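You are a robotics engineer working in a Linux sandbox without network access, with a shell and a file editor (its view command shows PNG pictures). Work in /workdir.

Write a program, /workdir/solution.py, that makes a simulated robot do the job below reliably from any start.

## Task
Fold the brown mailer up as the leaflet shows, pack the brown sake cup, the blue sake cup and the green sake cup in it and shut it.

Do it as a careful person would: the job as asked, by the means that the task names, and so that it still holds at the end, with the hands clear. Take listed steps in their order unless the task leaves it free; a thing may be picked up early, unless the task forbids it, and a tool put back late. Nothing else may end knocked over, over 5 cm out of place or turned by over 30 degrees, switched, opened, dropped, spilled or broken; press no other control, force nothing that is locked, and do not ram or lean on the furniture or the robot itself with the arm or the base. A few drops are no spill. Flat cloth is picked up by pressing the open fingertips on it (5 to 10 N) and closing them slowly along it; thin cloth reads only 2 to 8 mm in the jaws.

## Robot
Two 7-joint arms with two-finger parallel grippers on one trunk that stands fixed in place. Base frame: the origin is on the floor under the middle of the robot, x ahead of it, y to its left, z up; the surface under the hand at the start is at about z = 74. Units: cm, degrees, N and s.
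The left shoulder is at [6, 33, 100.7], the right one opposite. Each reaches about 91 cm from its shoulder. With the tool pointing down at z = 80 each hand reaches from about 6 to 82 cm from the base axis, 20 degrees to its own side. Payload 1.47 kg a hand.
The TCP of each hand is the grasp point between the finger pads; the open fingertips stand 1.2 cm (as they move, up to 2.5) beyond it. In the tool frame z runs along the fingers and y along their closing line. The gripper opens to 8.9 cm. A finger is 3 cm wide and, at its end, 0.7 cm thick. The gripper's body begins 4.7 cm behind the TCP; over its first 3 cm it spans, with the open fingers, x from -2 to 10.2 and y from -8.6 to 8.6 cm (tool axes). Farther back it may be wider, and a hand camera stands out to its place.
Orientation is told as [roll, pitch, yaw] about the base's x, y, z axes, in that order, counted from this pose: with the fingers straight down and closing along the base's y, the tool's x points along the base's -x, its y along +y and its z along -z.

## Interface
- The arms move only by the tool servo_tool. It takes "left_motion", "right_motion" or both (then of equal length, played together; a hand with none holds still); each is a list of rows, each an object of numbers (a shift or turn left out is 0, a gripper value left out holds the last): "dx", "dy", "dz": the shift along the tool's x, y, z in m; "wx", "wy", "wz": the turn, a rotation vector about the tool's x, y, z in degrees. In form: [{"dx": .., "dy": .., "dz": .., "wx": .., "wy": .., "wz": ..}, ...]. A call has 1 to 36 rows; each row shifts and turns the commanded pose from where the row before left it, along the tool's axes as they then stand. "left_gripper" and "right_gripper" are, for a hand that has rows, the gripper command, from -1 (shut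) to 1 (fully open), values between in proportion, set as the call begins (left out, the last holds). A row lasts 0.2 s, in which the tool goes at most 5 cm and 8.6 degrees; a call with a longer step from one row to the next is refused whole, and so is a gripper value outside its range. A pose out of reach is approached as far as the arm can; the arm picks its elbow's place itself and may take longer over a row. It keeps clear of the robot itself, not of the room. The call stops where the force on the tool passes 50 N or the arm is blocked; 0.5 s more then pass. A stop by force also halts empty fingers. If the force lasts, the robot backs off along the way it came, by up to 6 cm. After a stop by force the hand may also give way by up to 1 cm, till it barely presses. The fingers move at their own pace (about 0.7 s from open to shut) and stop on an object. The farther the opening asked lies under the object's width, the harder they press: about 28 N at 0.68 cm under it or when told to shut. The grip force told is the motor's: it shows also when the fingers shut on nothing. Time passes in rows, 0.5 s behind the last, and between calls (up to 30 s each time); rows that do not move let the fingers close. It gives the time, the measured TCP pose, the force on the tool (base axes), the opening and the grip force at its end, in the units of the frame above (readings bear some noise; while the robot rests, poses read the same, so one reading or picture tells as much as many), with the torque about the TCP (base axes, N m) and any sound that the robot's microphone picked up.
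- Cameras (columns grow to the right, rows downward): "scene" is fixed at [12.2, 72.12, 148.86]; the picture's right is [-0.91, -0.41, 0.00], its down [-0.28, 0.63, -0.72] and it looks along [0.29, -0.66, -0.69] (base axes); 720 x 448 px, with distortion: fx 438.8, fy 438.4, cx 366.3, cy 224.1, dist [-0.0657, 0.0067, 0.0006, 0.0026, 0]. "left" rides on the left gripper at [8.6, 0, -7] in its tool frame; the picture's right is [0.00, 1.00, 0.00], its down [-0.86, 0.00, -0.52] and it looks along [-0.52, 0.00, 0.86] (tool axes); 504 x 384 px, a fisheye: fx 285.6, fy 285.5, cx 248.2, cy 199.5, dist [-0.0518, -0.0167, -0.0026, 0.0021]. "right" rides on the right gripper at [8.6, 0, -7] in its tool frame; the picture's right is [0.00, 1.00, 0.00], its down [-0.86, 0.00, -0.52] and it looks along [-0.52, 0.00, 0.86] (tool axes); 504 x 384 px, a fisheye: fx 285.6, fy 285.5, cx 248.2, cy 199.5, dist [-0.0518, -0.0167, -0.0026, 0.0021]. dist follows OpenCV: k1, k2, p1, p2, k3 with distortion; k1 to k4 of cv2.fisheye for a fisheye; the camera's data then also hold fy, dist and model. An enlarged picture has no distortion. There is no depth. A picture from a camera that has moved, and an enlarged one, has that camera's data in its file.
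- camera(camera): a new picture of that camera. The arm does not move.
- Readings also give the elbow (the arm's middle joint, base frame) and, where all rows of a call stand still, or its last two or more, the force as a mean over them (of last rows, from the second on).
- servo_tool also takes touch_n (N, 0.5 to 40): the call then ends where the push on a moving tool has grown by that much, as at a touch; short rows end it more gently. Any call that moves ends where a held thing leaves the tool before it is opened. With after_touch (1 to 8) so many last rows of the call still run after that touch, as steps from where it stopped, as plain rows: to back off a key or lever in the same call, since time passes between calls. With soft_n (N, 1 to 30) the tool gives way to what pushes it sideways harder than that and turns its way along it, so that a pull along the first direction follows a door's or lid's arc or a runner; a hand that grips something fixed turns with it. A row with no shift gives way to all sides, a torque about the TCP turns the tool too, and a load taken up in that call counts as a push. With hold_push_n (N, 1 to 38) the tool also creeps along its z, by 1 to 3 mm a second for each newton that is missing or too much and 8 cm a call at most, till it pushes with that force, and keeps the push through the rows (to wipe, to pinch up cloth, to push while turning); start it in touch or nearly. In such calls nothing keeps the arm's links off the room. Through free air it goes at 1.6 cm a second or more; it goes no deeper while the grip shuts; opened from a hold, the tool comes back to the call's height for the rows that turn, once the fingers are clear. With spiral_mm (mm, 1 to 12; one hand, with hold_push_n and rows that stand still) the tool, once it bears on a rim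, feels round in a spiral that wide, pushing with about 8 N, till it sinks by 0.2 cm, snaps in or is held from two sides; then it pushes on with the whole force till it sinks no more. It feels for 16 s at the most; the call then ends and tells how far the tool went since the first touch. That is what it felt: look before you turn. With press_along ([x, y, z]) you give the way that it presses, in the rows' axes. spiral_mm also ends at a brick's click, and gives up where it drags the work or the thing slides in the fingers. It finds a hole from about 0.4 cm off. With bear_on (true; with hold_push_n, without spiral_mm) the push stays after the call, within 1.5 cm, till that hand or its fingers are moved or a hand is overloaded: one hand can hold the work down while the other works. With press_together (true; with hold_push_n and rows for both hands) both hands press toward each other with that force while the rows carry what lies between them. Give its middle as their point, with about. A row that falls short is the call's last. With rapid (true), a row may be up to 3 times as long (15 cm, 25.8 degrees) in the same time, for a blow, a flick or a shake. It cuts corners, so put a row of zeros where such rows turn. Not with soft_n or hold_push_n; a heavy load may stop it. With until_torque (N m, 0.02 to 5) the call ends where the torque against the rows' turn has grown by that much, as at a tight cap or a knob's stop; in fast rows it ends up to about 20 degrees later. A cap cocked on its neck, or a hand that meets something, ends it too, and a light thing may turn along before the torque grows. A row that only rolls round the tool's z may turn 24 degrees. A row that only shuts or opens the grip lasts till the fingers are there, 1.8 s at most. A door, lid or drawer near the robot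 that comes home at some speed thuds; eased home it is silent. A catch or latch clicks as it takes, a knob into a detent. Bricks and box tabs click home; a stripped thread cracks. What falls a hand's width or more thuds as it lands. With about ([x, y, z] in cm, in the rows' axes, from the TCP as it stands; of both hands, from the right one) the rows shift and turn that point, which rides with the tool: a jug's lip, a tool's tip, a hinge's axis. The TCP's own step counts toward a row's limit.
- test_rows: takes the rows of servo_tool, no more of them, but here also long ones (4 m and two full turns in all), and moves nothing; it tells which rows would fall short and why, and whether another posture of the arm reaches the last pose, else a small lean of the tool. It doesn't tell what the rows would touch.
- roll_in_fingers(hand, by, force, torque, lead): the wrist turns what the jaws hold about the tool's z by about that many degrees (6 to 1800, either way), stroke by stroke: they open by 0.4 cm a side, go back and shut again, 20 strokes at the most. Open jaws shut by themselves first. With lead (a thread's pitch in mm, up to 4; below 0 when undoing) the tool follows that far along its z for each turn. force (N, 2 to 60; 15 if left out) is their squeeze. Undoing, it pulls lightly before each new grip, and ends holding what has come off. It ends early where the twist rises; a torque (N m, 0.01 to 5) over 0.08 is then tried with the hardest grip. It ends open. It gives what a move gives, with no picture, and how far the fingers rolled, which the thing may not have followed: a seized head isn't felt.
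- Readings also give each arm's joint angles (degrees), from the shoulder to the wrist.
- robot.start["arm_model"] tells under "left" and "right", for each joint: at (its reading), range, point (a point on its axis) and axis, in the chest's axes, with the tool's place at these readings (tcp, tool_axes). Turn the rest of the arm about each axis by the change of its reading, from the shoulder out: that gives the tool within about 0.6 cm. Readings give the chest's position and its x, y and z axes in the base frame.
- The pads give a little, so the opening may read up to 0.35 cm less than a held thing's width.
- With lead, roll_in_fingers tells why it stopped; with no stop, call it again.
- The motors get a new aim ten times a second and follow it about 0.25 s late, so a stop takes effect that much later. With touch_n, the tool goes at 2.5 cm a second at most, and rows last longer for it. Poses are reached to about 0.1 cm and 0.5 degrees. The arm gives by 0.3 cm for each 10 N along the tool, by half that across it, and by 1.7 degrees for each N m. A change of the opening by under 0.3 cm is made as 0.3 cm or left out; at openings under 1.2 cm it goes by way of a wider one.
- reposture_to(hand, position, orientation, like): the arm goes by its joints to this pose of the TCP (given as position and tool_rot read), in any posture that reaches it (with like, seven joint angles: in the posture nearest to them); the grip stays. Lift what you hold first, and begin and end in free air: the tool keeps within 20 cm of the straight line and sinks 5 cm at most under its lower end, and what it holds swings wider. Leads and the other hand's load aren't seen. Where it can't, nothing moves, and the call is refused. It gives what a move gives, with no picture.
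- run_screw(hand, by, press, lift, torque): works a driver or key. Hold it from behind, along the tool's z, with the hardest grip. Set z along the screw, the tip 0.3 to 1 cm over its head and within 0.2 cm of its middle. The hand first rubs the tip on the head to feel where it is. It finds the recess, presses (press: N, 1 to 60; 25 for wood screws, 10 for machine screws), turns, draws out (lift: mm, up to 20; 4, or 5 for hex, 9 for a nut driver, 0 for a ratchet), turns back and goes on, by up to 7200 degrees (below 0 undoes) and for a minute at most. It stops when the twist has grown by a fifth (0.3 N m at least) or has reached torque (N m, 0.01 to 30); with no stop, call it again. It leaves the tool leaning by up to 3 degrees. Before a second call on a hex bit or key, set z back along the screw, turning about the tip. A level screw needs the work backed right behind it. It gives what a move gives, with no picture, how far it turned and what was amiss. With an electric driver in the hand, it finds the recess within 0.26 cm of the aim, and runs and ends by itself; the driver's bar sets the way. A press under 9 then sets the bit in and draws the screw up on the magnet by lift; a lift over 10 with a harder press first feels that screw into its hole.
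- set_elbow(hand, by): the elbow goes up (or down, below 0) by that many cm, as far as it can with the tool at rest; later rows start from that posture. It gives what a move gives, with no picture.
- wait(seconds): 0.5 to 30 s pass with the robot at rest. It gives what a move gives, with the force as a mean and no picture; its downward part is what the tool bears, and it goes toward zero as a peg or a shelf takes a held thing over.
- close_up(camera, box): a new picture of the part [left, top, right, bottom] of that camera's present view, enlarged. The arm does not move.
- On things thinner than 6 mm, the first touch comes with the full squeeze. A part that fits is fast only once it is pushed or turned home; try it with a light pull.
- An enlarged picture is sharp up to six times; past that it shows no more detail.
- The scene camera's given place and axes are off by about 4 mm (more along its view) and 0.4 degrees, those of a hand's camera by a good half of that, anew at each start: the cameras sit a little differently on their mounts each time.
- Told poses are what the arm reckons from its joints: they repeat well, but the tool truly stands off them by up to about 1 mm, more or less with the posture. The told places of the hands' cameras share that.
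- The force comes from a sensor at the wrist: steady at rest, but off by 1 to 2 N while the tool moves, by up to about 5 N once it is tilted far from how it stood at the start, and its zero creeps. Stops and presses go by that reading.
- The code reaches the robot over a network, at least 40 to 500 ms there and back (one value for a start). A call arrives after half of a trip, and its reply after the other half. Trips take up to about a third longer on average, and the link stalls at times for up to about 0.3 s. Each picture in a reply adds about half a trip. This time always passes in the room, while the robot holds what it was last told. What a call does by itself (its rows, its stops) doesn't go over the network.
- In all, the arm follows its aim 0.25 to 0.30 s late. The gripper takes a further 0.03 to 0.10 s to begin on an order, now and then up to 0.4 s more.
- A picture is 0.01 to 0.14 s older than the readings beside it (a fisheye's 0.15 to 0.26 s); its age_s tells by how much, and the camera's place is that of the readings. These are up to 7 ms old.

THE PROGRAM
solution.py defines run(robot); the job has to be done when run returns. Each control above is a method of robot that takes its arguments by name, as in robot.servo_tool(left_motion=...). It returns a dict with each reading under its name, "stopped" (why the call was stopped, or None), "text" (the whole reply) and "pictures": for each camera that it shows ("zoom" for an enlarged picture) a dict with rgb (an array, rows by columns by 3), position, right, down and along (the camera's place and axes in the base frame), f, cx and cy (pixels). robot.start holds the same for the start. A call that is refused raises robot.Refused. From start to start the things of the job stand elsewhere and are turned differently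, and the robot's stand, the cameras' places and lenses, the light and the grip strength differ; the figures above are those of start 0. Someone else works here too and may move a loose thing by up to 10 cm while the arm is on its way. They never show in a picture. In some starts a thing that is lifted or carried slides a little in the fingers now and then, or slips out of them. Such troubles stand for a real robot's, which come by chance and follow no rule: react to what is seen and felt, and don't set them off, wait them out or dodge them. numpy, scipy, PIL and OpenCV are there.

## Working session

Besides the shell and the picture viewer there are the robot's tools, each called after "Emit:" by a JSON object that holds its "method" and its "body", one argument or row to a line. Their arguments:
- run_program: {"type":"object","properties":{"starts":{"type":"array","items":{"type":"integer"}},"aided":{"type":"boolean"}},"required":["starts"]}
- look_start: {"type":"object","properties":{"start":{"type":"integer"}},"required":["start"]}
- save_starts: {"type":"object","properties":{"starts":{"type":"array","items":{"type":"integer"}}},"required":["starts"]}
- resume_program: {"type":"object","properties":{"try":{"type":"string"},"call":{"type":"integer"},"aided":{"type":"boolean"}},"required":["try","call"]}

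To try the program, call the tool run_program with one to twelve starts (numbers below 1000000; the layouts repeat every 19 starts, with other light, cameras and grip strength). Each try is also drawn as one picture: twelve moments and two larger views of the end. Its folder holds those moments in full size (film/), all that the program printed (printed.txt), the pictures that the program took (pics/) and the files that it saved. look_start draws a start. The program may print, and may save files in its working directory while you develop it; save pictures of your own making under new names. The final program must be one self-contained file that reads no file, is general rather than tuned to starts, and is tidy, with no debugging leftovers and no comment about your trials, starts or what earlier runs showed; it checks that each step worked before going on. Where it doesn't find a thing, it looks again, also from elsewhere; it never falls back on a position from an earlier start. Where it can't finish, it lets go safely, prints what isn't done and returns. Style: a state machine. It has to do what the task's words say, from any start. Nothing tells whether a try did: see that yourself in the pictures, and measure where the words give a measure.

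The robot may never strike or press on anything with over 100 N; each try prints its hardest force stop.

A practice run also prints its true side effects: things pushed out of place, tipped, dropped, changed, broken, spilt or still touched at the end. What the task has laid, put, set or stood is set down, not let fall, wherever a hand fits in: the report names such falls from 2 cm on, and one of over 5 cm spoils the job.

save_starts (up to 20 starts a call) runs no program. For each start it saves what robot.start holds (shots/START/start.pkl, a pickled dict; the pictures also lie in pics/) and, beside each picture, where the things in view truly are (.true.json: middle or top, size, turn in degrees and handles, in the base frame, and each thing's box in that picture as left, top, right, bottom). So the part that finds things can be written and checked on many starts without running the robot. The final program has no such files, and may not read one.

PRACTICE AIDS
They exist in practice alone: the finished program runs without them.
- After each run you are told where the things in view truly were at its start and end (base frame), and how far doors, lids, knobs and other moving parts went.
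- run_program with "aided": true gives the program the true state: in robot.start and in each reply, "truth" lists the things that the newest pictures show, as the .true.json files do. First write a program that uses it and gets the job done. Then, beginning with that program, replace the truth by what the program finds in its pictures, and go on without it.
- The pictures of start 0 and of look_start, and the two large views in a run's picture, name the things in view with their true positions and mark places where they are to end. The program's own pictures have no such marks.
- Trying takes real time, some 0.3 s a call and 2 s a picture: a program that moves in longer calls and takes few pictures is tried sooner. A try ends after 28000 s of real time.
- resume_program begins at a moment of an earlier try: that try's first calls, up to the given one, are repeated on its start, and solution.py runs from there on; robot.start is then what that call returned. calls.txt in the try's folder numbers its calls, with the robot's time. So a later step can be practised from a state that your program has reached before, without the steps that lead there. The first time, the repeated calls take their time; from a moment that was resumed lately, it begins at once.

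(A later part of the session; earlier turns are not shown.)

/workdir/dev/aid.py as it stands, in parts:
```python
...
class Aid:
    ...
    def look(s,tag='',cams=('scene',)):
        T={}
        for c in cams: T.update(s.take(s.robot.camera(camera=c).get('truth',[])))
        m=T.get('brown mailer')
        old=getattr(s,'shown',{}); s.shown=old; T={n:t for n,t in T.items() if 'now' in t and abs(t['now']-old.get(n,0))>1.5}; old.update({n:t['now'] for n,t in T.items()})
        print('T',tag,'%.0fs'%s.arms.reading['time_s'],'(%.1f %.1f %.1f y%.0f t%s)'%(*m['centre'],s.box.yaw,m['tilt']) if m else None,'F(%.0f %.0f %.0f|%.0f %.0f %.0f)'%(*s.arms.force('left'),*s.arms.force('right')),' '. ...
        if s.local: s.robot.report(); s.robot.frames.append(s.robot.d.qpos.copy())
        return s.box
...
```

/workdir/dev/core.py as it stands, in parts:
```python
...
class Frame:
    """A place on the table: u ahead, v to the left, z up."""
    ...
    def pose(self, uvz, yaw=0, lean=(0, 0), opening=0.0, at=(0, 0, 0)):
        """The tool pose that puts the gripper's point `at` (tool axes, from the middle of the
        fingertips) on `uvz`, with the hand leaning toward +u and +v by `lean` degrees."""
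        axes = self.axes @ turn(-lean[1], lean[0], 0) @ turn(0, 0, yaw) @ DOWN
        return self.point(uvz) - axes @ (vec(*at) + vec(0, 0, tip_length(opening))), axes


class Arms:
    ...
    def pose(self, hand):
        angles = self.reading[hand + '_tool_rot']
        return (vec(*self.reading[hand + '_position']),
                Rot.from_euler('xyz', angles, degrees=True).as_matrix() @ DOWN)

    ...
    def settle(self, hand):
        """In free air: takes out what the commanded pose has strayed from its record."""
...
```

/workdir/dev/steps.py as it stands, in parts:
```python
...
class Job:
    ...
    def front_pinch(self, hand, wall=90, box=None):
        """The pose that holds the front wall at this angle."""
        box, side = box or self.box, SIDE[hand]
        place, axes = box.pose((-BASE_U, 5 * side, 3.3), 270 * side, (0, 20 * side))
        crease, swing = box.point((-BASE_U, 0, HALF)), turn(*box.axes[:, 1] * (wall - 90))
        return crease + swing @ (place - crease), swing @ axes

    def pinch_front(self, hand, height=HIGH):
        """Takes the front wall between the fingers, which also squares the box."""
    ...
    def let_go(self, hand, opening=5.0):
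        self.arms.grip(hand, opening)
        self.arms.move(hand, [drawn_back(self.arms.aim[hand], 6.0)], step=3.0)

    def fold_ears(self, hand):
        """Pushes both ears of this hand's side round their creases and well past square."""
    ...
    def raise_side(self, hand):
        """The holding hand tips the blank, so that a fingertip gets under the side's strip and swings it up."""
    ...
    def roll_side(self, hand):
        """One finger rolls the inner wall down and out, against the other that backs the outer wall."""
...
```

```bash
cd /workdir && cat dev/aid.py dev/run.py /tmp/r.py mk.sh sim.sh
```

```text
np.set_printoptions(suppress=True)
SHORT={'right':'R','left':'L','back':'b','front':'f','ear':'e','wall':'','outer':'out','inner':'in','top':'top','lid':'lid','wing':'w','tuck':'tuck','flap':''}
class Aid:
    def __init__(s,robot,arms):
        s.robot,s.arms=robot,arms; s.T={}; s.box=None; s.verbose=False; s.local='touch' in vars(robot); arms.log=s.log; s.take(robot.start.get('truth',[]))
    def take(s,L):
        T={t['name']:t for t in L}; s.T.update(T); m=T.get('brown mailer')
        if m: s.box=Frame(m['centre'][0],m['centre'][1],(m['yaw']+90+180)%360-180)
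        return T
    def angle(s,k):
        for n,t in s.T.items():
            if 'now' in t and ''.join(SHORT[w] for w in n.split()[2:])==k: return t['now']
    def look(s,tag='',cams=('scene',)):
        T={}
        for c in cams: T.update(s.take(s.robot.camera(camera=c).get('truth',[])))
        m=T.get('brown mailer')
        old=getattr(s,'shown',{}); s.shown=old; T={n:t for n,t in T.items() if 'now' in t and abs(t['now']-old.get(n,0))>1.5}; old.update({n:t['now'] for n,t in T.items()})
        print('T',tag,'%.0fs'%s.arms.reading['time_s'],'(%.1f %.1f %.1f y%.0f t%s)'%(*m['centre'],s.box.yaw,m['tilt']) if m else None,'F(%.0f %.0f %.0f|%.0f %.0f %.0f)'%(*s.arms.force('left'),*s.arms.force('right')),' '.join(''.join(SHORT[w] for w in n.split()[2:])+'=%.0f'%t['now'] for n,t in sorted(T.items())))
        if s.local: s.robot.report(); s.robot.frames.append(s.robot.d.qpos.copy())
        return s.box
    def log(s,ways):
        A=s.arms; L=A.reading
        for h,w in ways.items():
            p,R=A.pose(h); e=np.linalg.norm(p-w[-1][0]); ea=np.degrees(Rot.from_matrix(R.T@w[-1][1]).magnitude())
            if 'click' in L['text'] or 'thud' in L['text']: print('  SOUND',[l for l in L['text'].split('\n') if 'click' in l or 'thud' in l])
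            if s.verbose or L['stopped'] or e>1.8 or ea>3:
                print(' ',h[0],L['time_s'],np.round(s.box.local(p+R[:,2]*tip_length(A.opening(h))),2),'F',np.round(A.force(h)@s.box.axes,1),'e%.1f/%.0f'%(e,ea),'o',A.opening(h),(L['stopped'] or '')[:110])
def run(robot):
    j=Job(robot); A=j.arms; aid=Aid(robot,A); j.box=aid.box
    def note(tag): return aid.look(tag,('left','right','scene'))
    j.centre_blank(Frame(35,16,0)); j.box=note('centred')
    for step in (j.fold_front_wall,j.lift_flap,j.fold_back_wall):
        step(); j.box=note(step.__name__)
    j.note=note
    j.travel('left',j.box.pose((3,22,22),180),height=25)
    j.pinch_front('right'); note('pinched')
    j.slide_box('right',Frame(42,20,0)); note('slid')
    j.fold_ears('left'); note('L ears')
    j.pinch_front('left',height=16); j.let_go('right'); note('swap')
    j.fold_ears('right'); note('R ears')
    j.raise_side('right'); note('R up')
    j.pinch_front('right',height=18); j.let_go('left'); j.slide_box('right',Frame(43,7,0))
    j.raise_side('left'); note('L up')
    j.roll_side('left'); j.let_go('left',3); note('L rolled')
def run(robot):
    j=Job(robot); A=j.arms; aid=Aid(robot,A); j.box=aid.box
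    def note(tag): return aid.look(tag,('left','right','scene'))
    j.note=note
    j.pinch_front('right'); note('pinched')
    j.fold_ears('left'); note('L ears')
    j.pinch_front('left',height=16); j.let_go('right'); note('swap')
    j.fold_ears('right'); note('R ears')
    j.raise_side('right'); note('R up')
    j.nudge_back_wall('right'); note('nudged')
    j.roll_side('right'); j.let_go('right',3); note('R rolled')
#!/bin/bash
# builds solution.py from the parts and the run() given on stdin
cd /workdir; cat dev/core.py dev/steps.py dev/aid.py - > solution.py
#!/bin/bash
cd /workdir; ./mk.sh < ${2:-dev/run.py}
python3 -c "import sys; sys.path.insert(0,'dev'); import sim; sim.go($1)" 2>&1 | sed -E 's/[lr].pad[pm]\|f=2[0-9.]+ //g; s/touch: //' | grep -v '^   F'
```

```bash
cd /workdir && cat dev/standin.py dev/sim.py; cat dev/ik.py | head -60; cat runs/023_start0/printed.txt | tail -70
```

```text
"""Rough local stand-in (own measurements) used to check clearances of the manoeuvres."""
import numpy as np, mujoco, cv2, pickle, copy, ik
from scipy.spatial.transform import Rotation as Rot
R0=np.array([[-1,0,0],[0,1,0],[0,0,-1.]])
T=0.14
def f(*a): return ' '.join('%.6g'%(x/100) for x in np.ravel(a))
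class B:
    meshes=[]; creases={}
def slab(name,poly,o,rgba='.75 .55 .35 1'):
    P=np.array(poly,float)-o; V=[(x,y,z) for x,y in P for z in (-T,T)]
    B.meshes.append(f'<mesh name="{name}" vertex="{f(V)}"/>')
    lo,hi=P.min(0),P.max(0)
    if len(P)==4 and abs(cv2.contourArea(P.astype('f4'))-np.prod(hi-lo))<.01:
        return f'<geom name="{name}" class="card" type="box" pos="{f((lo+hi)/2,[])} 0" size="{f((hi-lo)/2)} {f(T)}" rgba="{rgba}"/>' if False else f'<geom name="{name}" class="card" type="box" pos="{f(*((lo+hi)/2),0)}" size="{f(*((hi-lo)/2),T)}" rgba="{rgba}"/>'
    return f'<geom name="{name}" class="card" type="mesh" mesh="{name}" rgba="{rgba}"/>'
def rect(u0,u1,v0,v1): return [(u0,v0),(u1,v0),(u1,v1),(u0,v1)]
def panel(name,o,po,axis,length,poly,kids='',rgba='.75 .55 .35 1'):
    o=np.array(o,float); B.creases[name]=length; k=0.0095*length*57.3/100
    return f'<body name="{name}" pos="{f(*(o-po),0)}"><joint name="{name}" axis="{axis}" range="-100 178" stiffness="{k}" frictionloss="{k*8.5/57.3}" damping="{k*.04}" armature="2e-5"/>{slab(name,poly,o,rgba)}{kids}</body>'
def blank():
    s=slab('base',rect(-5.15,5.15,-9.83,9.83),np.zeros(2))
    for n,su in (('f',-1),('b',1)):
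        o=np.array([su*5.15,0]); kids=''
        for m,sv in (('L',1),('R',-1)):
            poly=[(su*a,sv*b) for a,b in [(5.45,9.5),(11.25,9.5),(11.15,11.8),(9.6,14.25),(5.85,14.25),(5.45,13.85)]]
            kids+=panel(m+n+'e',(su*8,sv*9.5),o,f'{sv} 0 0',5.8,poly,rgba='.85 .5 .3 1')
        if n=='b':
            lo=np.array([11.46,0]); k2=panel('tuck',(21.41,0),lo,'0 -1 0',16.5,[(21.41,-8.25),(24.9,-8.25),(26.45,-7.6),(27.1,-6.05),(27.1,6.05),(26.45,7.6),(24.9,8.25),(21.41,8.25)],rgba='.8 .7 .35 1')
            for m,sv in (('L',1),('R',-1)):
                poly=[(a,sv*b) for a,b in [(11.75,8.7),(20.8,8.7),(18.9,14.1),(15.95,14.1),(14.36,13.0),(12.96,11.7),(11.96,10.2)]]
                k2+=panel(m+'lidw',(16,sv*8.7),lo,f'{sv} 0 0',9.05,poly,rgba='.8 .45 .4 1')
            kids+=panel('lid',lo,o,'0 -1 0',17.4,rect(11.46,21.41,-8.7,8.7),k2,rgba='.7 .6 .45 1')
        s+=panel(n,o,np.zeros(2),f'0 {-su} 0',19,rect(*sorted((su*5.15,su*11.45)),-9.5,9.5),kids)
    for m,sv in (('L',1),('R',-1)):
        o1,o2,o3=[np.array([0,sv*v]) for v in (9.83,16.14,16.83)]
        i=panel(m+'in',o3,o2,f'{sv} 0 0',9.8,[(-4.9,sv*16.83),(4.9,sv*16.83),(4.65,sv*22.95),(-4.65,sv*22.95)],rgba='.6 .6 .35 1')
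        t=panel(m+'top',o2,o1,f'{sv} 0 0',9.9,rect(-4.95,4.95,*sorted((sv*16.14,sv*16.83))),i)
        s+=panel(m+'out',o1,np.zeros(2),f'{sv} 0 0',10.6,rect(-5.3,5.3,*sorted((sv*9.83,sv*16.14))),t,rgba='.65 .5 .3 1')
    return s
def box(n,x,y,z,c='.2 .2 .22 1',cl='hand'):
    lo=np.array([x[0],y[0],z[0]]);hi=np.array([x[1],y[1],z[1]])
    return f'<geom name="{n}" class="{cl}" type="box" pos="{f((lo+hi)/2)}" size="{f(abs(hi-lo)/2)}" rgba="{c}"/>'
def hull(n,V,c='.2 .2 .22 1'):
    B.meshes.append(f'<mesh name="{n}" vertex="{f(V)}"/>'); return f'<geom name="{n}" class="hand" type="mesh" mesh="{n}" rgba="{c}"/>'
def tiplen(o): y=o/2-.9; return np.sqrt(5.5**2-y*y)-3.0
def hand(h):
    W='.9 .9 .95 1'
    s=hull(h+'.body',[(x,y,-4.7) for x in(-2.1,2.85) for y in(-4.9,4.9)]+[(x,y,-13.5) for x in(-3.75,3.75) for y in(-4.9,4.9)],W)
    s+=f'<geom name="{h}.wrist" class="hand" type="cylinder" fromto="{f(0,0,-13.5,0,0,-33)}" size=".045" rgba="{W}"/>'
    s+=box(h+'.dark',(-5.75,-3.25),(-1.5,1.5),(-11.9,-7.9))+box(h+'.cam',(7.9,10.5),(-1.3,1.3),(-10.2,-7))
    s+=f'<geom name="{h}.strut" class="hand" type="capsule" fromto="{f(9,0,-9.5,3.5,0,-13)}" size=".005" rgba=".2 .2 .2 1"/>'
    for n,g in (('p',1),('m',-1)):
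        s+=f'<body name="{h}{n}" gravcomp="1"><inertial pos="0 0 0" mass=".1" diaginertia="1e-4 1e-4 1e-4"/><joint name="{h}{n}y" type="slide" axis="0 {g} 0" armature=".5"/><joint name="{h}{n}z" type="slide" axis="0 0 1" armature=".5"/>'
        s+=box(f'{h}.pad{n}',(-1.5,1.5),(0,g*.7),(-1.37,2.43),'.3 .3 .6 1','pad')+box(f'{h}.rib{n}',(-.8,.8),(g*.7,g*1.4),(-1.37,1.53))
        s+=hull(f'{h}.link{n}',[(x,g*y,z) for x in(-.8,.8) for y,z in[(.5,-1.37),(1.4,-1.0),(2.0,-2.07),(3.3,-3.4),(3.1,-4.3),(.6,-2.6)]])
        s+=box(f'{h}.knuckle{n}',(-1.4,1.4),(g*2.0,g*4.7),(-5.5,-3.3))+'</body>'
    return f'<body name="{h}" gravcomp="1"><freejoint name="{h}"/><inertial pos="0 0 0" mass="3" diaginertia=".03 .03 .03"/>{s}</body>'
def xml(ctr,yaw,cups):
    B.meshes=[]; b=blank(); H=hand('l')+hand('r'); eq=''
    ys=np.linspace(0,8.9,30); c=np.polyfit(ys/200,(tiplen(ys)-2.43)/100,4)[::-1]
    for h in 'lr':
        eq+=f'<joint joint1="{h}my" joint2="{h}py" solref=".003 1" solimp=".999 .999 .001"/>'
        for n in 'pm': eq+=f'<joint joint1="{h}{n}z" joint2="{h}{n}y" polycoef="{" ".join(map(str,c))}" solref=".003 1" solimp=".999 .999 .001"/>'
    C=''.join(f'<body name="{n}" pos="{f(x,y,76.8)}"><freejoint/><geom name="{n}" type="cylinder" size="{f(d/2,1.9)}" mass=".03" rgba="{c}"/></body>' for n,x,y,d,c in cups)
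    return f'''<mujoco><option timestep=".001" cone="elliptic" impratio="5" integrator="implicitfast"><flag multiccd="enable"/></option>
<default><geom solref=".003 1" solimp=".98 .995 .0005" friction=".5 .005 .0001"/><joint solreffriction=".003 1" solimpfriction=".999 .999 .001"/>
<default class="card"><geom density="165" friction=".45"/></default><default class="hand"><geom friction=".45"/></default><default class="pad"><geom friction=".5"/></default></default>
<asset>{''.join(B.meshes)}</asset><worldbody><geom name="table" type="box" pos=".7 0 .72" size=".505 .8 .02" rgba=".5 .52 .5 1"/>
<geom name="board" type="box" pos=".39 -.21 .7445" size=".13 .055 .0045" rgba=".7 .5 .3 1"/>
<body name="base" pos="{f(*ctr,74.14)}" euler="0 0 {yaw}"><freejoint name="base"/>{b}</body>{H}{C}</worldbody><equality>{eq}</equality></mujoco>'''
NAMES={'f':'front wall','b':'back wall','lid':'lid','tuck':'tuck flap'}
for m,M in (('L','left'),('R','right')):
    NAMES.update({m+'fe':M+' front ear',m+'be':M+' back ear',m+'lidw':M+' lid wing',m+'out':M+' outer wall',m+'top':M+' wall top',m+'in':M+' inner wall'})
class Robot:
    class Refused(Exception): pass
    def __init__(s,ctr=(35,17),yaw=0,preset={},stiff=1.0):
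        s.stiff=stiff; s.arm={h:ik.Arm(h) for h in 'lr'}; s.lim={}
        cups=[('brown',47.5,-21,4.4,'.4 .2 .1 1'),('blue',39,-21,4.0,'.1 .2 .7 1'),('green',30.5,-21,3.6,'.3 .6 .3 1')]
        s.m=m=mujoco.MjModel.from_xml_string(xml(ctr,yaw,cups)); s.d=d=mujoco.MjData(m)
        s.cr=list(B.creases); s.q=np.array([m.joint(n).qposadr[0] for n in s.cr]); s.peak=np.zeros(len(s.cr)); s.dmg=s.peak.copy(); s.jn=[m.joint(n).id for n in s.cr]; s.dof=m.jnt_dofadr[s.jn]; s.len=np.array([B.creases[n]*(1 if n in('f','b','lid','tuck') else .8) for n in s.cr])
        s.cmd={'l':(np.array([45,25,105.]),R0.copy()),'r':(np.array([40,-22,107.]),R0.copy())}; s.g={'l':1.,'r':1.}; s.gp={'l':4.45,'r':4.45}
        for h in 'lr':
            a=m.joint(h).qposadr[0]; d.qpos[a:a+3]=s.cmd[h][0]/100; d.qpos[a+3:a+7]=np.roll(Rot.from_matrix(R0).as_quat(),1)
            for n in 'pm': d.joint(h+n+'y').qpos=.0445; d.joint(h+n+'z').qpos=(tiplen(8.9)-2.43)/100
        for n,a in preset.items():
            i=s.cr.index(n); d.qpos[s.q[i]]=np.radians(a); p=(abs(a)+11)/.62; s.dmg[i]=p; m.qpos_spring[s.q[i]]=np.radians(a-.15*(p-abs(a))*np.sign(a))
        s.F={h:np.zeros(3) for h in 'lr'}; s.fg={h:0 for h in 'lr'}; s.touch={}; s.frames=[]; s.film=None; s.latched=set(); s.gap=99; s.far=dict(l=0,r=0); s.near=dict(l=99,r=99)
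        s.gname=[m.geom(i).name for i in range(m.ngeom)]
        s.hg={h:[i for i,n in enumerate(s.gname) if n.startswith(h+'.')] for h in 'lr'}
        s.ix={h:(m.body(h).id,m.joint(h).dofadr[0],m.joint(h+'py').qposadr[0],m.joint(h+'py').dofadr[0]) for h in 'lr'}
        mujoco.mj_forward(m,d); s.start=s.reply(None)
    def tick(s,aim):
        m,d=s.m,s.d
        for h in 'lr':
            b,a,qy,vy=s.ix[h]; p,R=aim[h]; Q=d.xmat[b].reshape(3,3)
            e=Q.T@(p/100-d.xpos[b]); Fs=Q@(e*[1300,1500,3300]); s.F[h]=-Fs
            E=Q.T@R; w=.5*np.array([E[2,1]-E[1,2],E[0,2]-E[2,0],E[1,0]-E[0,1]])
            d.qfrc_applied[a:a+3]=Fs-150*d.qvel[a:a+3]; d.qfrc_applied[a+3:a+6]=34*w-1.6*d.qvel[a+3:a+6]
            s.gp[h]+=np.clip((s.g[h]+1)/2*4.45-(.35 if s.g[h]<=-1 else 0)-s.gp[h],-.025,.025)
            s.fg[h]=np.clip((s.gp[h]/100-d.qpos[qy])*16000,-56,56); d.qfrc_applied[vy]=s.fg[h]-150*d.qvel[vy]
        mujoco.mj_step(m,d,4)
        th=np.degrees(d.qpos[s.q]); r=np.degrees(m.qpos_spring[s.q]); s.peak=np.maximum(s.peak,th)
        s.dmg=np.maximum(s.dmg,abs(th)); p=np.maximum(s.dmg,14); M=s.len*(1.45-.0038*(p-14))*s.stiff
        st=np.maximum(.62*p-11.,.03*p); k=.76*M/(p-st); fr=.12*M; el=.88*M/k
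        r=np.clip(r,th-el,th+np.maximum(el*.45,np.minimum(el,14)))
        m.qpos_spring[s.q]=np.radians(r); m.jnt_stiffness[s.jn]=k*.573; m.dof_frictionloss[s.dof]=fr/100*np.clip(s.dmg/14,.3,1)
        for n in 'LR':
            i=[s.cr.index(n+k) for k in('out','top','in')]
            if n not in s.latched and abs(th[i[0]]-90)<5 and th[i[1]]+th[i[2]]>176:
                s.latched.add(n); print('   click',n,np.round(th[i]))
            if n in s.latched: m.qpos_spring[s.q[i]]=np.pi/2
    def contacts(s):
        w=np.zeros(6); cur={}
        for i in range(s.d.ncon):
            c=s.d.contact[i]; a,b=s.gname[c.geom1],s.gname[c.geom2]
            if '.' not in a: a,b=b,a
            if '.' not in a or a[:2]==b[:2]: continue
            mujoco.mj_contactForce(s.m,s.d,i,w); cur[a+'|'+b]=cur.get(a+'|'+b,0)+w[0]
        for k,v in cur.items(): s.touch[k]=max(s.touch.get(k,0),v)
    def servo_tool(s,left_motion=None,right_motion=None,left_gripper=None,right_gripper=None,touch_n=None,hold_push_n=None,press_along=(0,0,1),**kw):
        M={h:r for h,r in (('l',left_motion),('r',right_motion)) if r}; stopped=None
        for h,g in (('l',left_gripper),('r',right_gripper)):
            if g is not None: s.g[h]=g
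        F0={h:s.hand_force(h).copy() for h in M}
        for i in range(len(next(iter(M.values())))):
            st={h:(np.array([M[h][i].get(k,0) for k in('dx','dy','dz')])*100,np.array([M[h][i].get(k,0) for k in('wx','wy','wz')])) for h in M}
            assert all(np.linalg.norm(t)<=5.001 and (np.linalg.norm(w)<=8.601 or np.linalg.norm(w[:2])<1e-3) for t,w in st.values()),'row too long'
            n=50 if not touch_n else max(50,int(max(np.linalg.norm(t) for t,w in st.values())/2.5/.004))
            dd={h:(s.cmd[h][1]@t/n,Rot.from_rotvec(w/n,degrees=True).as_matrix()) for h,(t,w) in st.items()}
            for k in range(n):
                for h,(t,Q) in dd.items(): s.cmd[h]=(s.cmd[h][0]+t,s.cmd[h][1]@Q)
                if hold_push_n:
                    for h in M:
                        w=s.cmd[h][1]@np.array(press_along,float); s.cmd[h]=(s.cmd[h][0]+w*.004*.2*(hold_push_n+s.F[h]@w),s.cmd[h][1])
                s.tick(s.cmd)
                if k%10==9:
                    s.contacts(); Fc={h:s.hand_force(h) for h in M}
                    s.fmax=max(getattr(s,'fmax',0),*(np.linalg.norm(Fc[h]) for h in M))
                    if touch_n and k>15 and any(np.linalg.norm(Fc[h]-F0[h])>touch_n for h in M): stopped='touch'; break
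                    if any(np.linalg.norm(Fc[h])>70 for h in M): stopped='force'; break
            s.gap=min(s.gap,s.hand_gap())
            for h in M:
                p,Q=s.cmd[h]; S=np.array([6,33 if h=='l' else -33,100.7]); w=p-24.7*Q[:,2]-S; a=w@Q[:,2]
                k=s.arm[h]; e=k.go(p,Q); mg=np.degrees(np.minimum(k.q-k.lo,k.hi-k.q))
                if e>.3: s.lim[h+'IK']=max(s.lim.get(h+'IK',0),round(e,1))
                if mg.min()<8: n=h+'J%d'%(mg.argmin()+1); s.lim[n]=min(s.lim.get(n,99),round(mg.min()))
                s.far[h]=max(s.far[h],np.hypot(a,np.sqrt(w@w-a*a)-7.6))
                s.near[h]=min(s.near[h],*(np.hypot(*(p+Q@o-S)[:2])-r for o,r in(((0,0,0),2),((9.2,0,-8.9),2),((0,0,-24),5))))
            if s.film is not None: s.film.append(s.d.qpos.copy())
            if stopped: break
        for k in range(80): s.tick(s.cmd)
        return s.reply(stopped)
    def hand_force(s,h):
        a=s.ix[h][1]; f=s.d.qfrc_constraint[a:a+3].copy(); s.ff=getattr(s,'ff',{}); s.ff[h]=.5*s.ff.get(h,f)+.5*f; return s.ff[h]
    def hand_gap(s):
        from scipy.spatial import cKDTree, ConvexHull
        if not hasattr(s,'cloud'):
            s.make_hulls(); s.cloud={}; rng=np.random.default_rng(0)
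            for i in s.hg['l']+s.hg['r']:
                P=s.hulls[i][0]; H=ConvexHull(P); tri=P[H.simplices]; A=np.linalg.norm(np.cross(tri[:,1]-tri[:,0],tri[:,2]-tri[:,0]),axis=1)
                k=rng.choice(len(tri),int(A.sum()*5e3)+10,p=A/A.sum()); s.cloud[i]=np.vstack([P,(rng.dirichlet([1,1,1],len(k))[...,None]*tri[k]).sum(1)])
        C={h:np.vstack([s.cloud[i]@s.d.geom_xmat[i].reshape(3,3).T+s.d.geom_xpos[i] for i in s.hg[h]]) for h in 'lr'}
        return min(10,cKDTree(C['l']).query(C['r'],distance_upper_bound=.1)[0].min()*100)
    def make_hulls(s):
        m=s.m
        if not hasattr(s,'hulls'):
            from scipy.spatial import ConvexHull
            s.hulls=[]
            for i in range(m.ngeom):
                z=m.geom_size[i]; t=m.geom_type[i]
                if t==7: k=m.geom_dataid[i]; P=m.mesh_vert[m.mesh_vertadr[k]:m.mesh_vertadr[k]+m.mesh_vertnum[k]].astype(float)
                elif t==6: P=np.array([[a,b,c] for a in(-1,1) for b in(-1,1) for c in(-1,1)])*z
                else: P=np.array([[z[0]*np.cos(a),z[0]*np.sin(a),c*z[1]] for a in np.arange(12)*np.pi/6 for c in(-1,1)])
                s.hulls.append((P,np.unique(np.round(ConvexHull(P).equations,6),axis=0)))
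    def wait(s,seconds):
        for k in range(50): s.tick(s.cmd)
        return s.reply(None)
    def camera(s,camera): return s.reply(None)
    def reply(s,stopped):
        d=s.d; r={'stopped':stopped,'time_s':round(d.time,1),'text':'','pictures':{}}
        for h,H in (('l','left'),('r','right')):
            b,a,qy,vy=s.ix[h]
            r.update({H+'_position':list(d.xpos[b]*100),H+'_tool_rot':list(Rot.from_matrix(d.xmat[b].reshape(3,3)@R0.T).as_euler('xyz',degrees=True)),H+'_contact_force':list(s.F[h]),H+'_mean force':list(s.F[h]),H+'_joint angles':[],H+'_opening':round(d.qpos[qy]*200,2),H+'_finger_force':abs(s.fg[h])/2})
        b=d.body('base'); Q=b.xmat.reshape(3,3)
        r['truth']=[dict(name='brown mailer',centre=[round(float(x)*100,2) for x in b.xpos],yaw=round(float(np.degrees(np.arctan2(Q[1,0],Q[0,0])))-90,1),tilt=round(float(np.degrees(np.arccos(min(1,Q[2,2]))))))]
        r['truth']+=[dict(name='brown mailer '+NAMES[n],now=float(np.degrees(d.qpos[q]))) for n,q in zip(s.cr,s.q)]
        r['truth']+=[dict(name=n+' sake cup',centre=list(d.body(n).xpos*100)) for n in('brown','blue','green')]
        return r
    def report(s):
        print('   touch:',' '.join('%s=%.1f'%kv for kv in s.touch.items() if kv[1]>.05),'| gap %.1f Fmax %.0f'%(s.gap,getattr(s,'fmax',0)),*['FAR %s %.0f'%kv for kv in s.far.items() if kv[1]>60],*['NEAR %s %.0f'%kv for kv in s.near.items() if kv[1]<21],s.lim or ''); s.lim={}; s.fmax=0; s.touch={}; s.gap=99; s.far=dict(l=0,r=0); s.near=dict(l=99,r=99)
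    def render(s,az,el,at,dist=70,W=330,H=270,fov=32,qpos=None):
        m=s.m; d=mujoco.MjData(m); d.qpos[:]=s.d.qpos if qpos is None else qpos; mujoco.mj_kinematics(m,d)
        az,el=np.radians([az,el]); fw=-np.array([np.cos(az)*np.cos(el),np.sin(az)*np.cos(el),np.sin(el)])
        rt=np.cross(fw,[0,0,1]); rt/=np.linalg.norm(rt); dn=np.cross(fw,rt); o=(np.array(at)-fw*dist)/100; fo=W/2/np.tan(np.radians(fov/2))
        img=np.full((H,W,3),.95); Z=np.full((H,W),9.); X,Y=np.meshgrid(np.arange(W)-W/2,np.arange(H)-H/2)
        V=(fw+X[...,None]/fo*rt+Y[...,None]/fo*dn); V/=np.linalg.norm(V,axis=-1,keepdims=True)
        gid=np.full((H,W),-1); N=np.zeros((H,W,3))
        s.make_hulls()
        for i,(P,E) in enumerate(s.hulls):
            Q=d.geom_xmat[i].reshape(3,3); p=d.geom_xpos[i]; w=P@Q.T+p-o; z=w@fw
            if z.min()<.05: x0,x1,y0,y1=0,W,0,H
            else:
                x=w@rt/z*fo+W/2; y=w@dn/z*fo+H/2; x0,x1,y0,y1=max(0,int(x.min())-1),min(W,int(x.max())+2),max(0,int(y.min())-1),min(H,int(y.max())+2)
            if x0>=x1 or y0>=y1: continue
            n=E[:,:3]@Q.T; dd=E[:,3]+n@(o-p); den=V[y0:y1,x0:x1]@n.T+1e-12; t=-dd/den
            te=np.where(den<0,t,-9); k=te.argmax(-1); te=te.max(-1); tx=np.where(den>0,t,9).min(-1)
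            hit=(te<tx)&(te>0)&(te<Z[y0:y1,x0:x1]); Z[y0:y1,x0:x1][hit]=te[hit]; gid[y0:y1,x0:x1][hit]=i; N[y0:y1,x0:x1][hit]=n[k[hit]]
        L=-fw*.6+[0,0,.7]+rt*.4; L/=np.linalg.norm(L)
        img=np.where(gid[...,None]>=0,m.geom_rgba[gid,:3]*(.55+.55*np.clip(N@L,-.3,1))[...,None],.95)
        e=np.zeros((H,W),bool); e[1:]|=gid[1:]!=gid[:-1]; e[:,1:]|=gid[:,1:]!=gid[:,:-1]; img[e]*=.45
        return (np.clip(img,0,1)[...,::-1]*255).astype('u1')
    def sheet(s,name,poses,views,cols=None,**kw):
        c=s.d.body('base').xpos*100+[0,0,8]
        I=[s.render(a,e,c,qpos=q,**kw) for a,e in views for q in poses]; cols=cols or len(poses)
        while len(I)%cols: I.append(I[0]*0)
        cv2.imwrite(name,np.vstack([np.hstack(I[i:i+cols]) for i in range(0,len(I),cols)]))
import sys; sys.path[:0]=['/workdir','/workdir/dev']
import standin, numpy as np
def load():
    g={}; exec(compile(open('/workdir/solution.py').read(),'solution.py','exec'),g); return g
def go(views=((-90,5),),cols=None,film=0,sheet={},**kw):
    r=standin.Robot(**kw); r.film=[]
    try: load()['run'](r)
    finally:
        P=r.frames if not film else [r.film[int(i)] for i in np.linspace(0,len(r.film)-1,film)]
        if P and views: r.sheet('/workdir/tmp/s.png',P,views,cols,**sheet)
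    return r
import numpy as np,pickle
from scipy.spatial.transform import Rotation as Rot
M=pickle.load(open('/workdir/shots/0/start.pkl','rb'))['arm_model']
class Arm:
    def __init__(s,h):
        m=M['left' if h=='l' else 'right']; s.at=np.radians(m['at']); s.q=s.at.copy(); s.lo,s.hi=np.radians(m['range']).T
        s.P=np.array(m['point'])+[0,0,100.7]; s.A=np.array(m['axis']); s.A/=np.linalg.norm(s.A,axis=1)[:,None]; s.t=np.array(m['tcp'])+[0,0,100.7]; s.T=np.array(m['tool_axes']).T
    def fk(s,q):
        R=np.eye(3); t=np.zeros(3); P=[];A=[]
        Qs=Rot.from_rotvec(s.A*(q-s.at)[:,None]).as_matrix()
        for p,a,Q in zip(s.P,s.A,Qs):
            P.append(R@p+t); A.append(R@a); t=t+R@(p-Q@p); R=R@Q
        return R@s.t+t,R@s.T,np.array(P),np.array(A)
    def go(s,p,R):
        for i in range(14):
            x,Q,P,A=s.fk(s.q); e=np.r_[(p-x)/30,Rot.from_matrix(R@Q.T).as_rotvec()]
            J=np.vstack([np.cross(A,x-P).T/30,A.T]); Ji=J.T@np.linalg.inv(J@J.T+1e-4*np.eye(6))
            g=np.clip((s.lo+.35-s.q)/.35,0,2)-np.clip((s.q-s.hi+.35)/.35,0,2); g[2]-=.1*s.q[2]
            dq=Ji@e+(np.eye(7)-Ji@J)@g*(.06 if i<8 else 0); s.q=np.clip(s.q+dq*min(1,.3/(abs(dq).max()+1e-9)),s.lo,s.hi)
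        s.elbow=P[3]; return np.linalg.norm(e[:3])*30+np.linalg.norm(e[3:])*15
T centred 19s (35.2 15.4 74.2 y2 t0) F(0 0 0|0 -0 0) 
T fold_front_wall 113s (35.2 15.4 74.2 y1 t0) F(0 -0 0|0 0 0) f=84
  r 160.2 [13.9  -0.8   2.67] F [ 0.4 -0.2  0.2] e1.5/0 o 2.99 stopped in row 4 (right hand): the held thing left the tool; the commanded pose is now the measured one
T lift_flap 161s (35.2 15.4 74.2 y2 t0) F(0 0 1|0 -0 0) tuck=31
  r 267.0 [ -0.06 -16.19   3.14] F [ 0.6 -0.4  0.2] e0.7/0 o 7.31 stopped in row 4 (right hand): the held thing left the tool; the commanded pose is now the measured one
T fold_back_wall 268s (35.1 15.4 74.1 y2 t0) F(0 0 0|1 -0 0) b=80
T pinched 279s (35.1 15.3 74.2 y2 t0) F(1 0 1|1 -0 0) b=79 f=90
T slid 282s (42.0 19.9 74.2 y0 t0) F(0 0 1|1 -0 0) b=76
T ear peak 292s (41.9 19.9 74.2 y0 t0) F(2 1 1|-0 -1 0) Lfe=139
T ear peak 308s (42.4 19.7 74.5 y-1 t2) F(1 3 -0|0 -4 1) b=82 Lbe=128 Lfe=82 Llidw=67
T L ears 319s (42.0 20.0 74.4 y0 t1) F(1 0 0|0 -0 1) b=80 Lbe=76 Llidw=38
T swap 329s (42.0 19.9 74.4 y0 t1) F(1 1 1|0 -1 0) 
T ear peak 338s (42.0 20.0 74.4 y0 t1) F(0 1 0|2 -2 1) Rfe=143
T ear peak 355s (42.2 20.1 74.5 y1 t1) F(1 3 1|1 -4 -0) Rbe=136 Rfe=85 Rlidw=77
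T R ears 366s (42.0 19.9 74.4 y0 t1) F(1 0 0|1 -1 1) Rbe=82 Rlidw=45
T tipped 370s (41.8 19.4 76.8 y0 t16) F(1 -0 0|1 -0 1) b=77 f=75 Lout=2
T rests 373s (42.0 20.0 74.4 y0 t2) F(1 0 1|0 -1 0) f=88 Rin=7 Rout=16 Rtop=8
T side up 378s (42.0 20.0 74.4 y0 t1) F(0 3 0|1 -3 1) b=67 Rbe=90 Rfe=90 Rin=12 Rlidw=54 Rout=90 Rtop=24
T R up 398s (42.0 20.0 74.4 y0 t1) F(0 0 1|1 -0 1) Rbe=82 Rfe=86 Rin=1 Rout=50 Rtop=11
T tipped 415s (43.0 7.7 77.9 y0 t8) F(1 0 0|0 -1 0) Rin=16 Rout=22 Rtop=48
T rests 418s (43.1 7.2 74.5 y0 t2) F(1 0 -1|0 0 4) Lin=6 Lout=13 Ltop=7
T side up 422s (43.1 7.0 74.4 y0 t2) F(1 4 1|0 -2 5) Lbe=90 Lfe=90 Lin=11 Lout=90 Ltop=24
T L up 442s (43.1 7.1 74.4 y0 t1) F(1 0 -0|0 -2 4) Lfe=86 Lin=1 Lout=51 Ltop=11
T roll 0 453s (43.1 7.0 74.3 y0 t1) F(0 1 3|1 0 4) Lfe=90 Lin=41 Lout=90 Ltop=54
T roll 1 459s (43.0 6.9 74.1 y0 t0) F(2 1 5|-0 -2 4) f=90 Lbe=115 Lfe=87 Lin=34 Lout=64 Ltop=78 Rout=19 Rtop=52
  l 462.4 [-1.23  7.8   3.71] F [0.  0.5 4.4] e0.3/0 o 4.99 stopped in row 2 (left hand): the held thing left the tool; the commanded pose is now the measured one
T roll 3.8 465s (42.9 7.0 74.1 y0 t0) F(1 -2 6|1 1 -1) Lbe=91 Lin=36 Lout=53 Rin=14
T roll 1.5 468s (42.9 7.0 74.2 y0 t0) F(1 0 10|0 -0 0) b=69 Lbe=75 Lfe=85 Lout=44
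T roll shut 470s (42.9 7.0 74.2 y0 t0) F(0 0 12|0 -1 3) Lbe=73 Rout=21
  l 473.8 [-1.14  9.2   3.24] F [0.2 0.6 3.4] e0.8/1 o 3.36 stopped in row 3 (left hand): the held thing left the tool; the commanded pose is now the measured one
T L rolled 476s (42.9 6.9 74.2 y0 t0) F(1 0 0|1 -0 1) Lin=20 Lout=46 Ltop=45
```

View /workdir/start0/pics/000_scene.png

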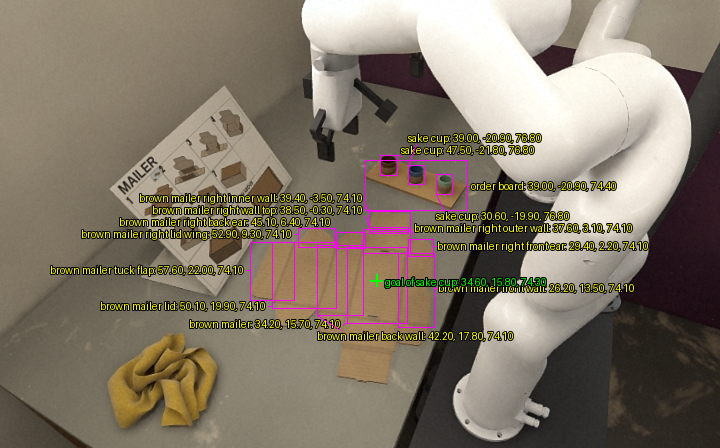

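```bash
cd /workdir && cat > /tmp/r.py <<'E'
def run(robot):
    j=Job(robot); A=j.arms; aid=Aid(robot,A); j.box=Frame(42,20,0)
    def note(tag): return aid.look(tag,('left','right','scene'))
    j.note=note
    if aid.local: j.pinch_front('right')
    else: A.aim['right']=j.front_pinch('right'); A.aim['left']=Frame(35.1,15.4,2).pose((3,22,22),180); A.settle('left')
    j.fold_ears('left'); note('L ears')
    j.pinch_front('left',height=16); j.let_go('right'); note('swap')
    j.fold_ears('right'); note('R ears')
    j.raise_side('right'); note('R up')
    j.roll_side('right'); j.let_go('right',3); note('R rolled')
E
time ./sim.sh "ctr=(42,20),yaw=0,preset={'f':85,'b':80,'tuck':30},views=None" /tmp/r.py; sed -n 80,95p runs/023_start0/calls.txt
```

```text
T ear peak 18s (42.0 19.8 74.2 y0 t0) F(1 1 -0|-1 -1 0) b=75 f=90 Lfe=144 tuck=29
   l.ribm|Lfe=1.9 l.padm|Lfe=3.2 l.padp|Lfe=3.0 | gap 4.5 Fmax 3 
T ear 24s (41.8 20.0 74.2 y1 t0) F(2 0 -0|-2 -0 -0) b=87 Lbe=23 Lfe=78
   l.padp|Lfe=1.5 l.padm|Lfe=0.1 l.ribp|Lbe=1.8 | gap 10.0 Fmax 2 
T ear 25s (41.8 19.8 74.2 y0 t1) F(2 2 -0|-2 -2 -0) b=92 f=91 Lbe=47
   l.ribp|Lbe=1.8 l.padp|Lbe=3.0 | gap 10.0 Fmax 3 
T ear 26s (41.9 19.8 74.2 y0 t1) F(1 2 -0|-1 -2 -0) Lbe=79
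   l.padp|Lbe=4.8 | gap 10.0 Fmax 4 
T ear peak 28s (42.0 19.8 74.2 y-0 t0) F(-0 1 0|0 -1 0) b=73 Lbe=133
   l.padp|Lbe=3.4 l.padm|Lbe=2.9 | gap 10.0 Fmax 3 
T L ears 30s (42.0 19.9 74.2 y-0 t0) F(-0 -0 0|0 -0 0) b=68 f=90 Lbe=71
   l.padm|Lbe=1.3 l.padp|Lbe=0.1 | gap 10.0 Fmax 1 
T swap 37s (42.0 19.9 74.2 y0 t0) F(0 0 0|-0 0 -0) 
   | gap 6.3 Fmax 0 
T ear peak 50s (42.0 20.0 74.2 y-0 t0) F(-1 1 0|1 -1 -0) Rfe=145 tuck=27
   r.ribp|Rfe=2.0 r.padp|Rfe=3.2 r.padm|Rfe=3.2 | gap 9.3 Fmax 3 
T ear 56s (41.8 19.9 74.2 y-1 t0) F(-2 0 -0|2 -0 -0) b=88 Rbe=22 Rfe=79
   r.padm|Rfe=1.5 r.padp|Rfe=0.7 r.ribm|Rbe=1.8 | gap 10.0 Fmax 2 
T ear 57s (41.8 20.0 74.3 y-0 t1) F(-2 2 -0|3 -2 -0) b=92 f=91 Rbe=49
   r.ribm|Rbe=1.9 r.padm|Rbe=3.4 | gap 10.0 Fmax 3 
T ear 58s (41.9 20.1 74.3 y-0 t1) F(-1 2 -0|1 -2 -0) Rbe=82
   l.padm|f=30.3 r.padm|Rbe=6.3 | gap 10.0 Fmax 5 
T ear peak 59s (42.0 20.1 74.2 y0 t0) F(0 1 0|-0 -1 0) b=73 f=90 Rbe=135
   r.padm|Rbe=1.9 r.padp|Rbe=4.3 | gap 10.0 Fmax 4 
T R ears 61s (42.0 20.0 74.2 y0 t0) F(0 0 0|-0 0 0) b=68 Rbe=72
   r.padp|Rbe=1.3 r.padm|Rbe=0.2 | gap 10.0 Fmax 1 
T tipped 66s (41.9 19.9 76.6 y-1 t14) F(0 0 -0|0 -0 0) f=77 Lout=3
   | gap 10.0 Fmax 0 
T rests 68s (42.0 19.9 74.2 y0 t0) F(0 -0 1|-0 -0 -1) f=79 Lout=0 Rin=7 Rout=13 Rtop=7
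   r.ribm|Rin=0.8 | gap 10.0 Fmax 1 
T side up 72s (42.0 20.1 74.2 y0 t1) F(0 2 0|-0 -2 0) Rbe=92 Rfe=94 Rin=12 Rout=91 Rtop=19
   r.ribm|Rin=1.1 r.padm|Rin=2.5 | gap 10.0 Fmax 3 
T R up 76s (42.0 19.9 74.2 y0 t0) F(-1 0 1|-0 0 -0) f=89 Rbe=72 Rfe=85 Rin=2 Rout=40 Rtop=3
   r.padm|Rin=1.6 r.ribm|Rin=0.4 | gap 10.0 Fmax 2 
T roll 0 88s (42.0 20.0 74.2 y0 t0) F(-0 1 -1|-0 0 2) Rbe=87 Rfe=89 Rin=13 Rout=85 Rtop=67
   r.ribp|Rin=2.2 r.padp|Rin=3.0 | gap 4.0 Fmax 3 
T roll 1 89s (42.0 20.0 74.2 y0 t0) F(0 0 -1|0 -0 2) Rin=43 Rtop=72
   r.padp|Rin=3.5 | gap 4.2 Fmax 3 
T roll 3.9 92s (42.0 20.0 74.2 y0 t0) F(0 0 -1|0 -0 3) b=67 Rbe=92 Rin=73 Rout=89 Rtop=67
   r.padp|Rin=3.9 r.padm|Rout=4.7 | gap 4.6 Fmax 4 
T roll 1.5 94s (42.0 20.0 74.1 y0 t0) F(-0 0 -1|0 0 1) Rbe=89 Rin=109 Rtop=61
   r.padm|Rout=8.7 r.padp|Rin=4.8 | gap 6.7 Fmax 5 
   click R [ 90.  61. 115.]
T roll shut 95s (42.0 20.0 74.2 y0 t0) F(-0 0 -1|0 -0 1) b=65 Rin=117
   r.padm|Rout=11.3 r.padp|Rin=7.1 | gap 7.8 Fmax 3 
T R rolled 96s (42.0 20.0 74.2 y0 t0) F(-0 -0 0|0 0 -0) Rin=91 Rtop=67
   r.padp|Rin=2.1 | gap 6.4 Fmax 1 
80 268.3 s camera
81 268.5 s camera
82 271.6 s servo_tool
83 272.5 s servo_tool
84 276.0 s servo_tool
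85 277.5 s servo_tool
86 279.4 s servo_tool
87 279.5 s camera
88 279.7 s camera
89 279.9 s camera
90 281.9 s servo_tool
91 282.0 s camera
92 282.3 s camera
93 282.5 s camera
94 286.9 s servo_tool
95 291.6 s servo_tool
real	0m13.256s
user	0m13.254s
sys	0m0.086s
```

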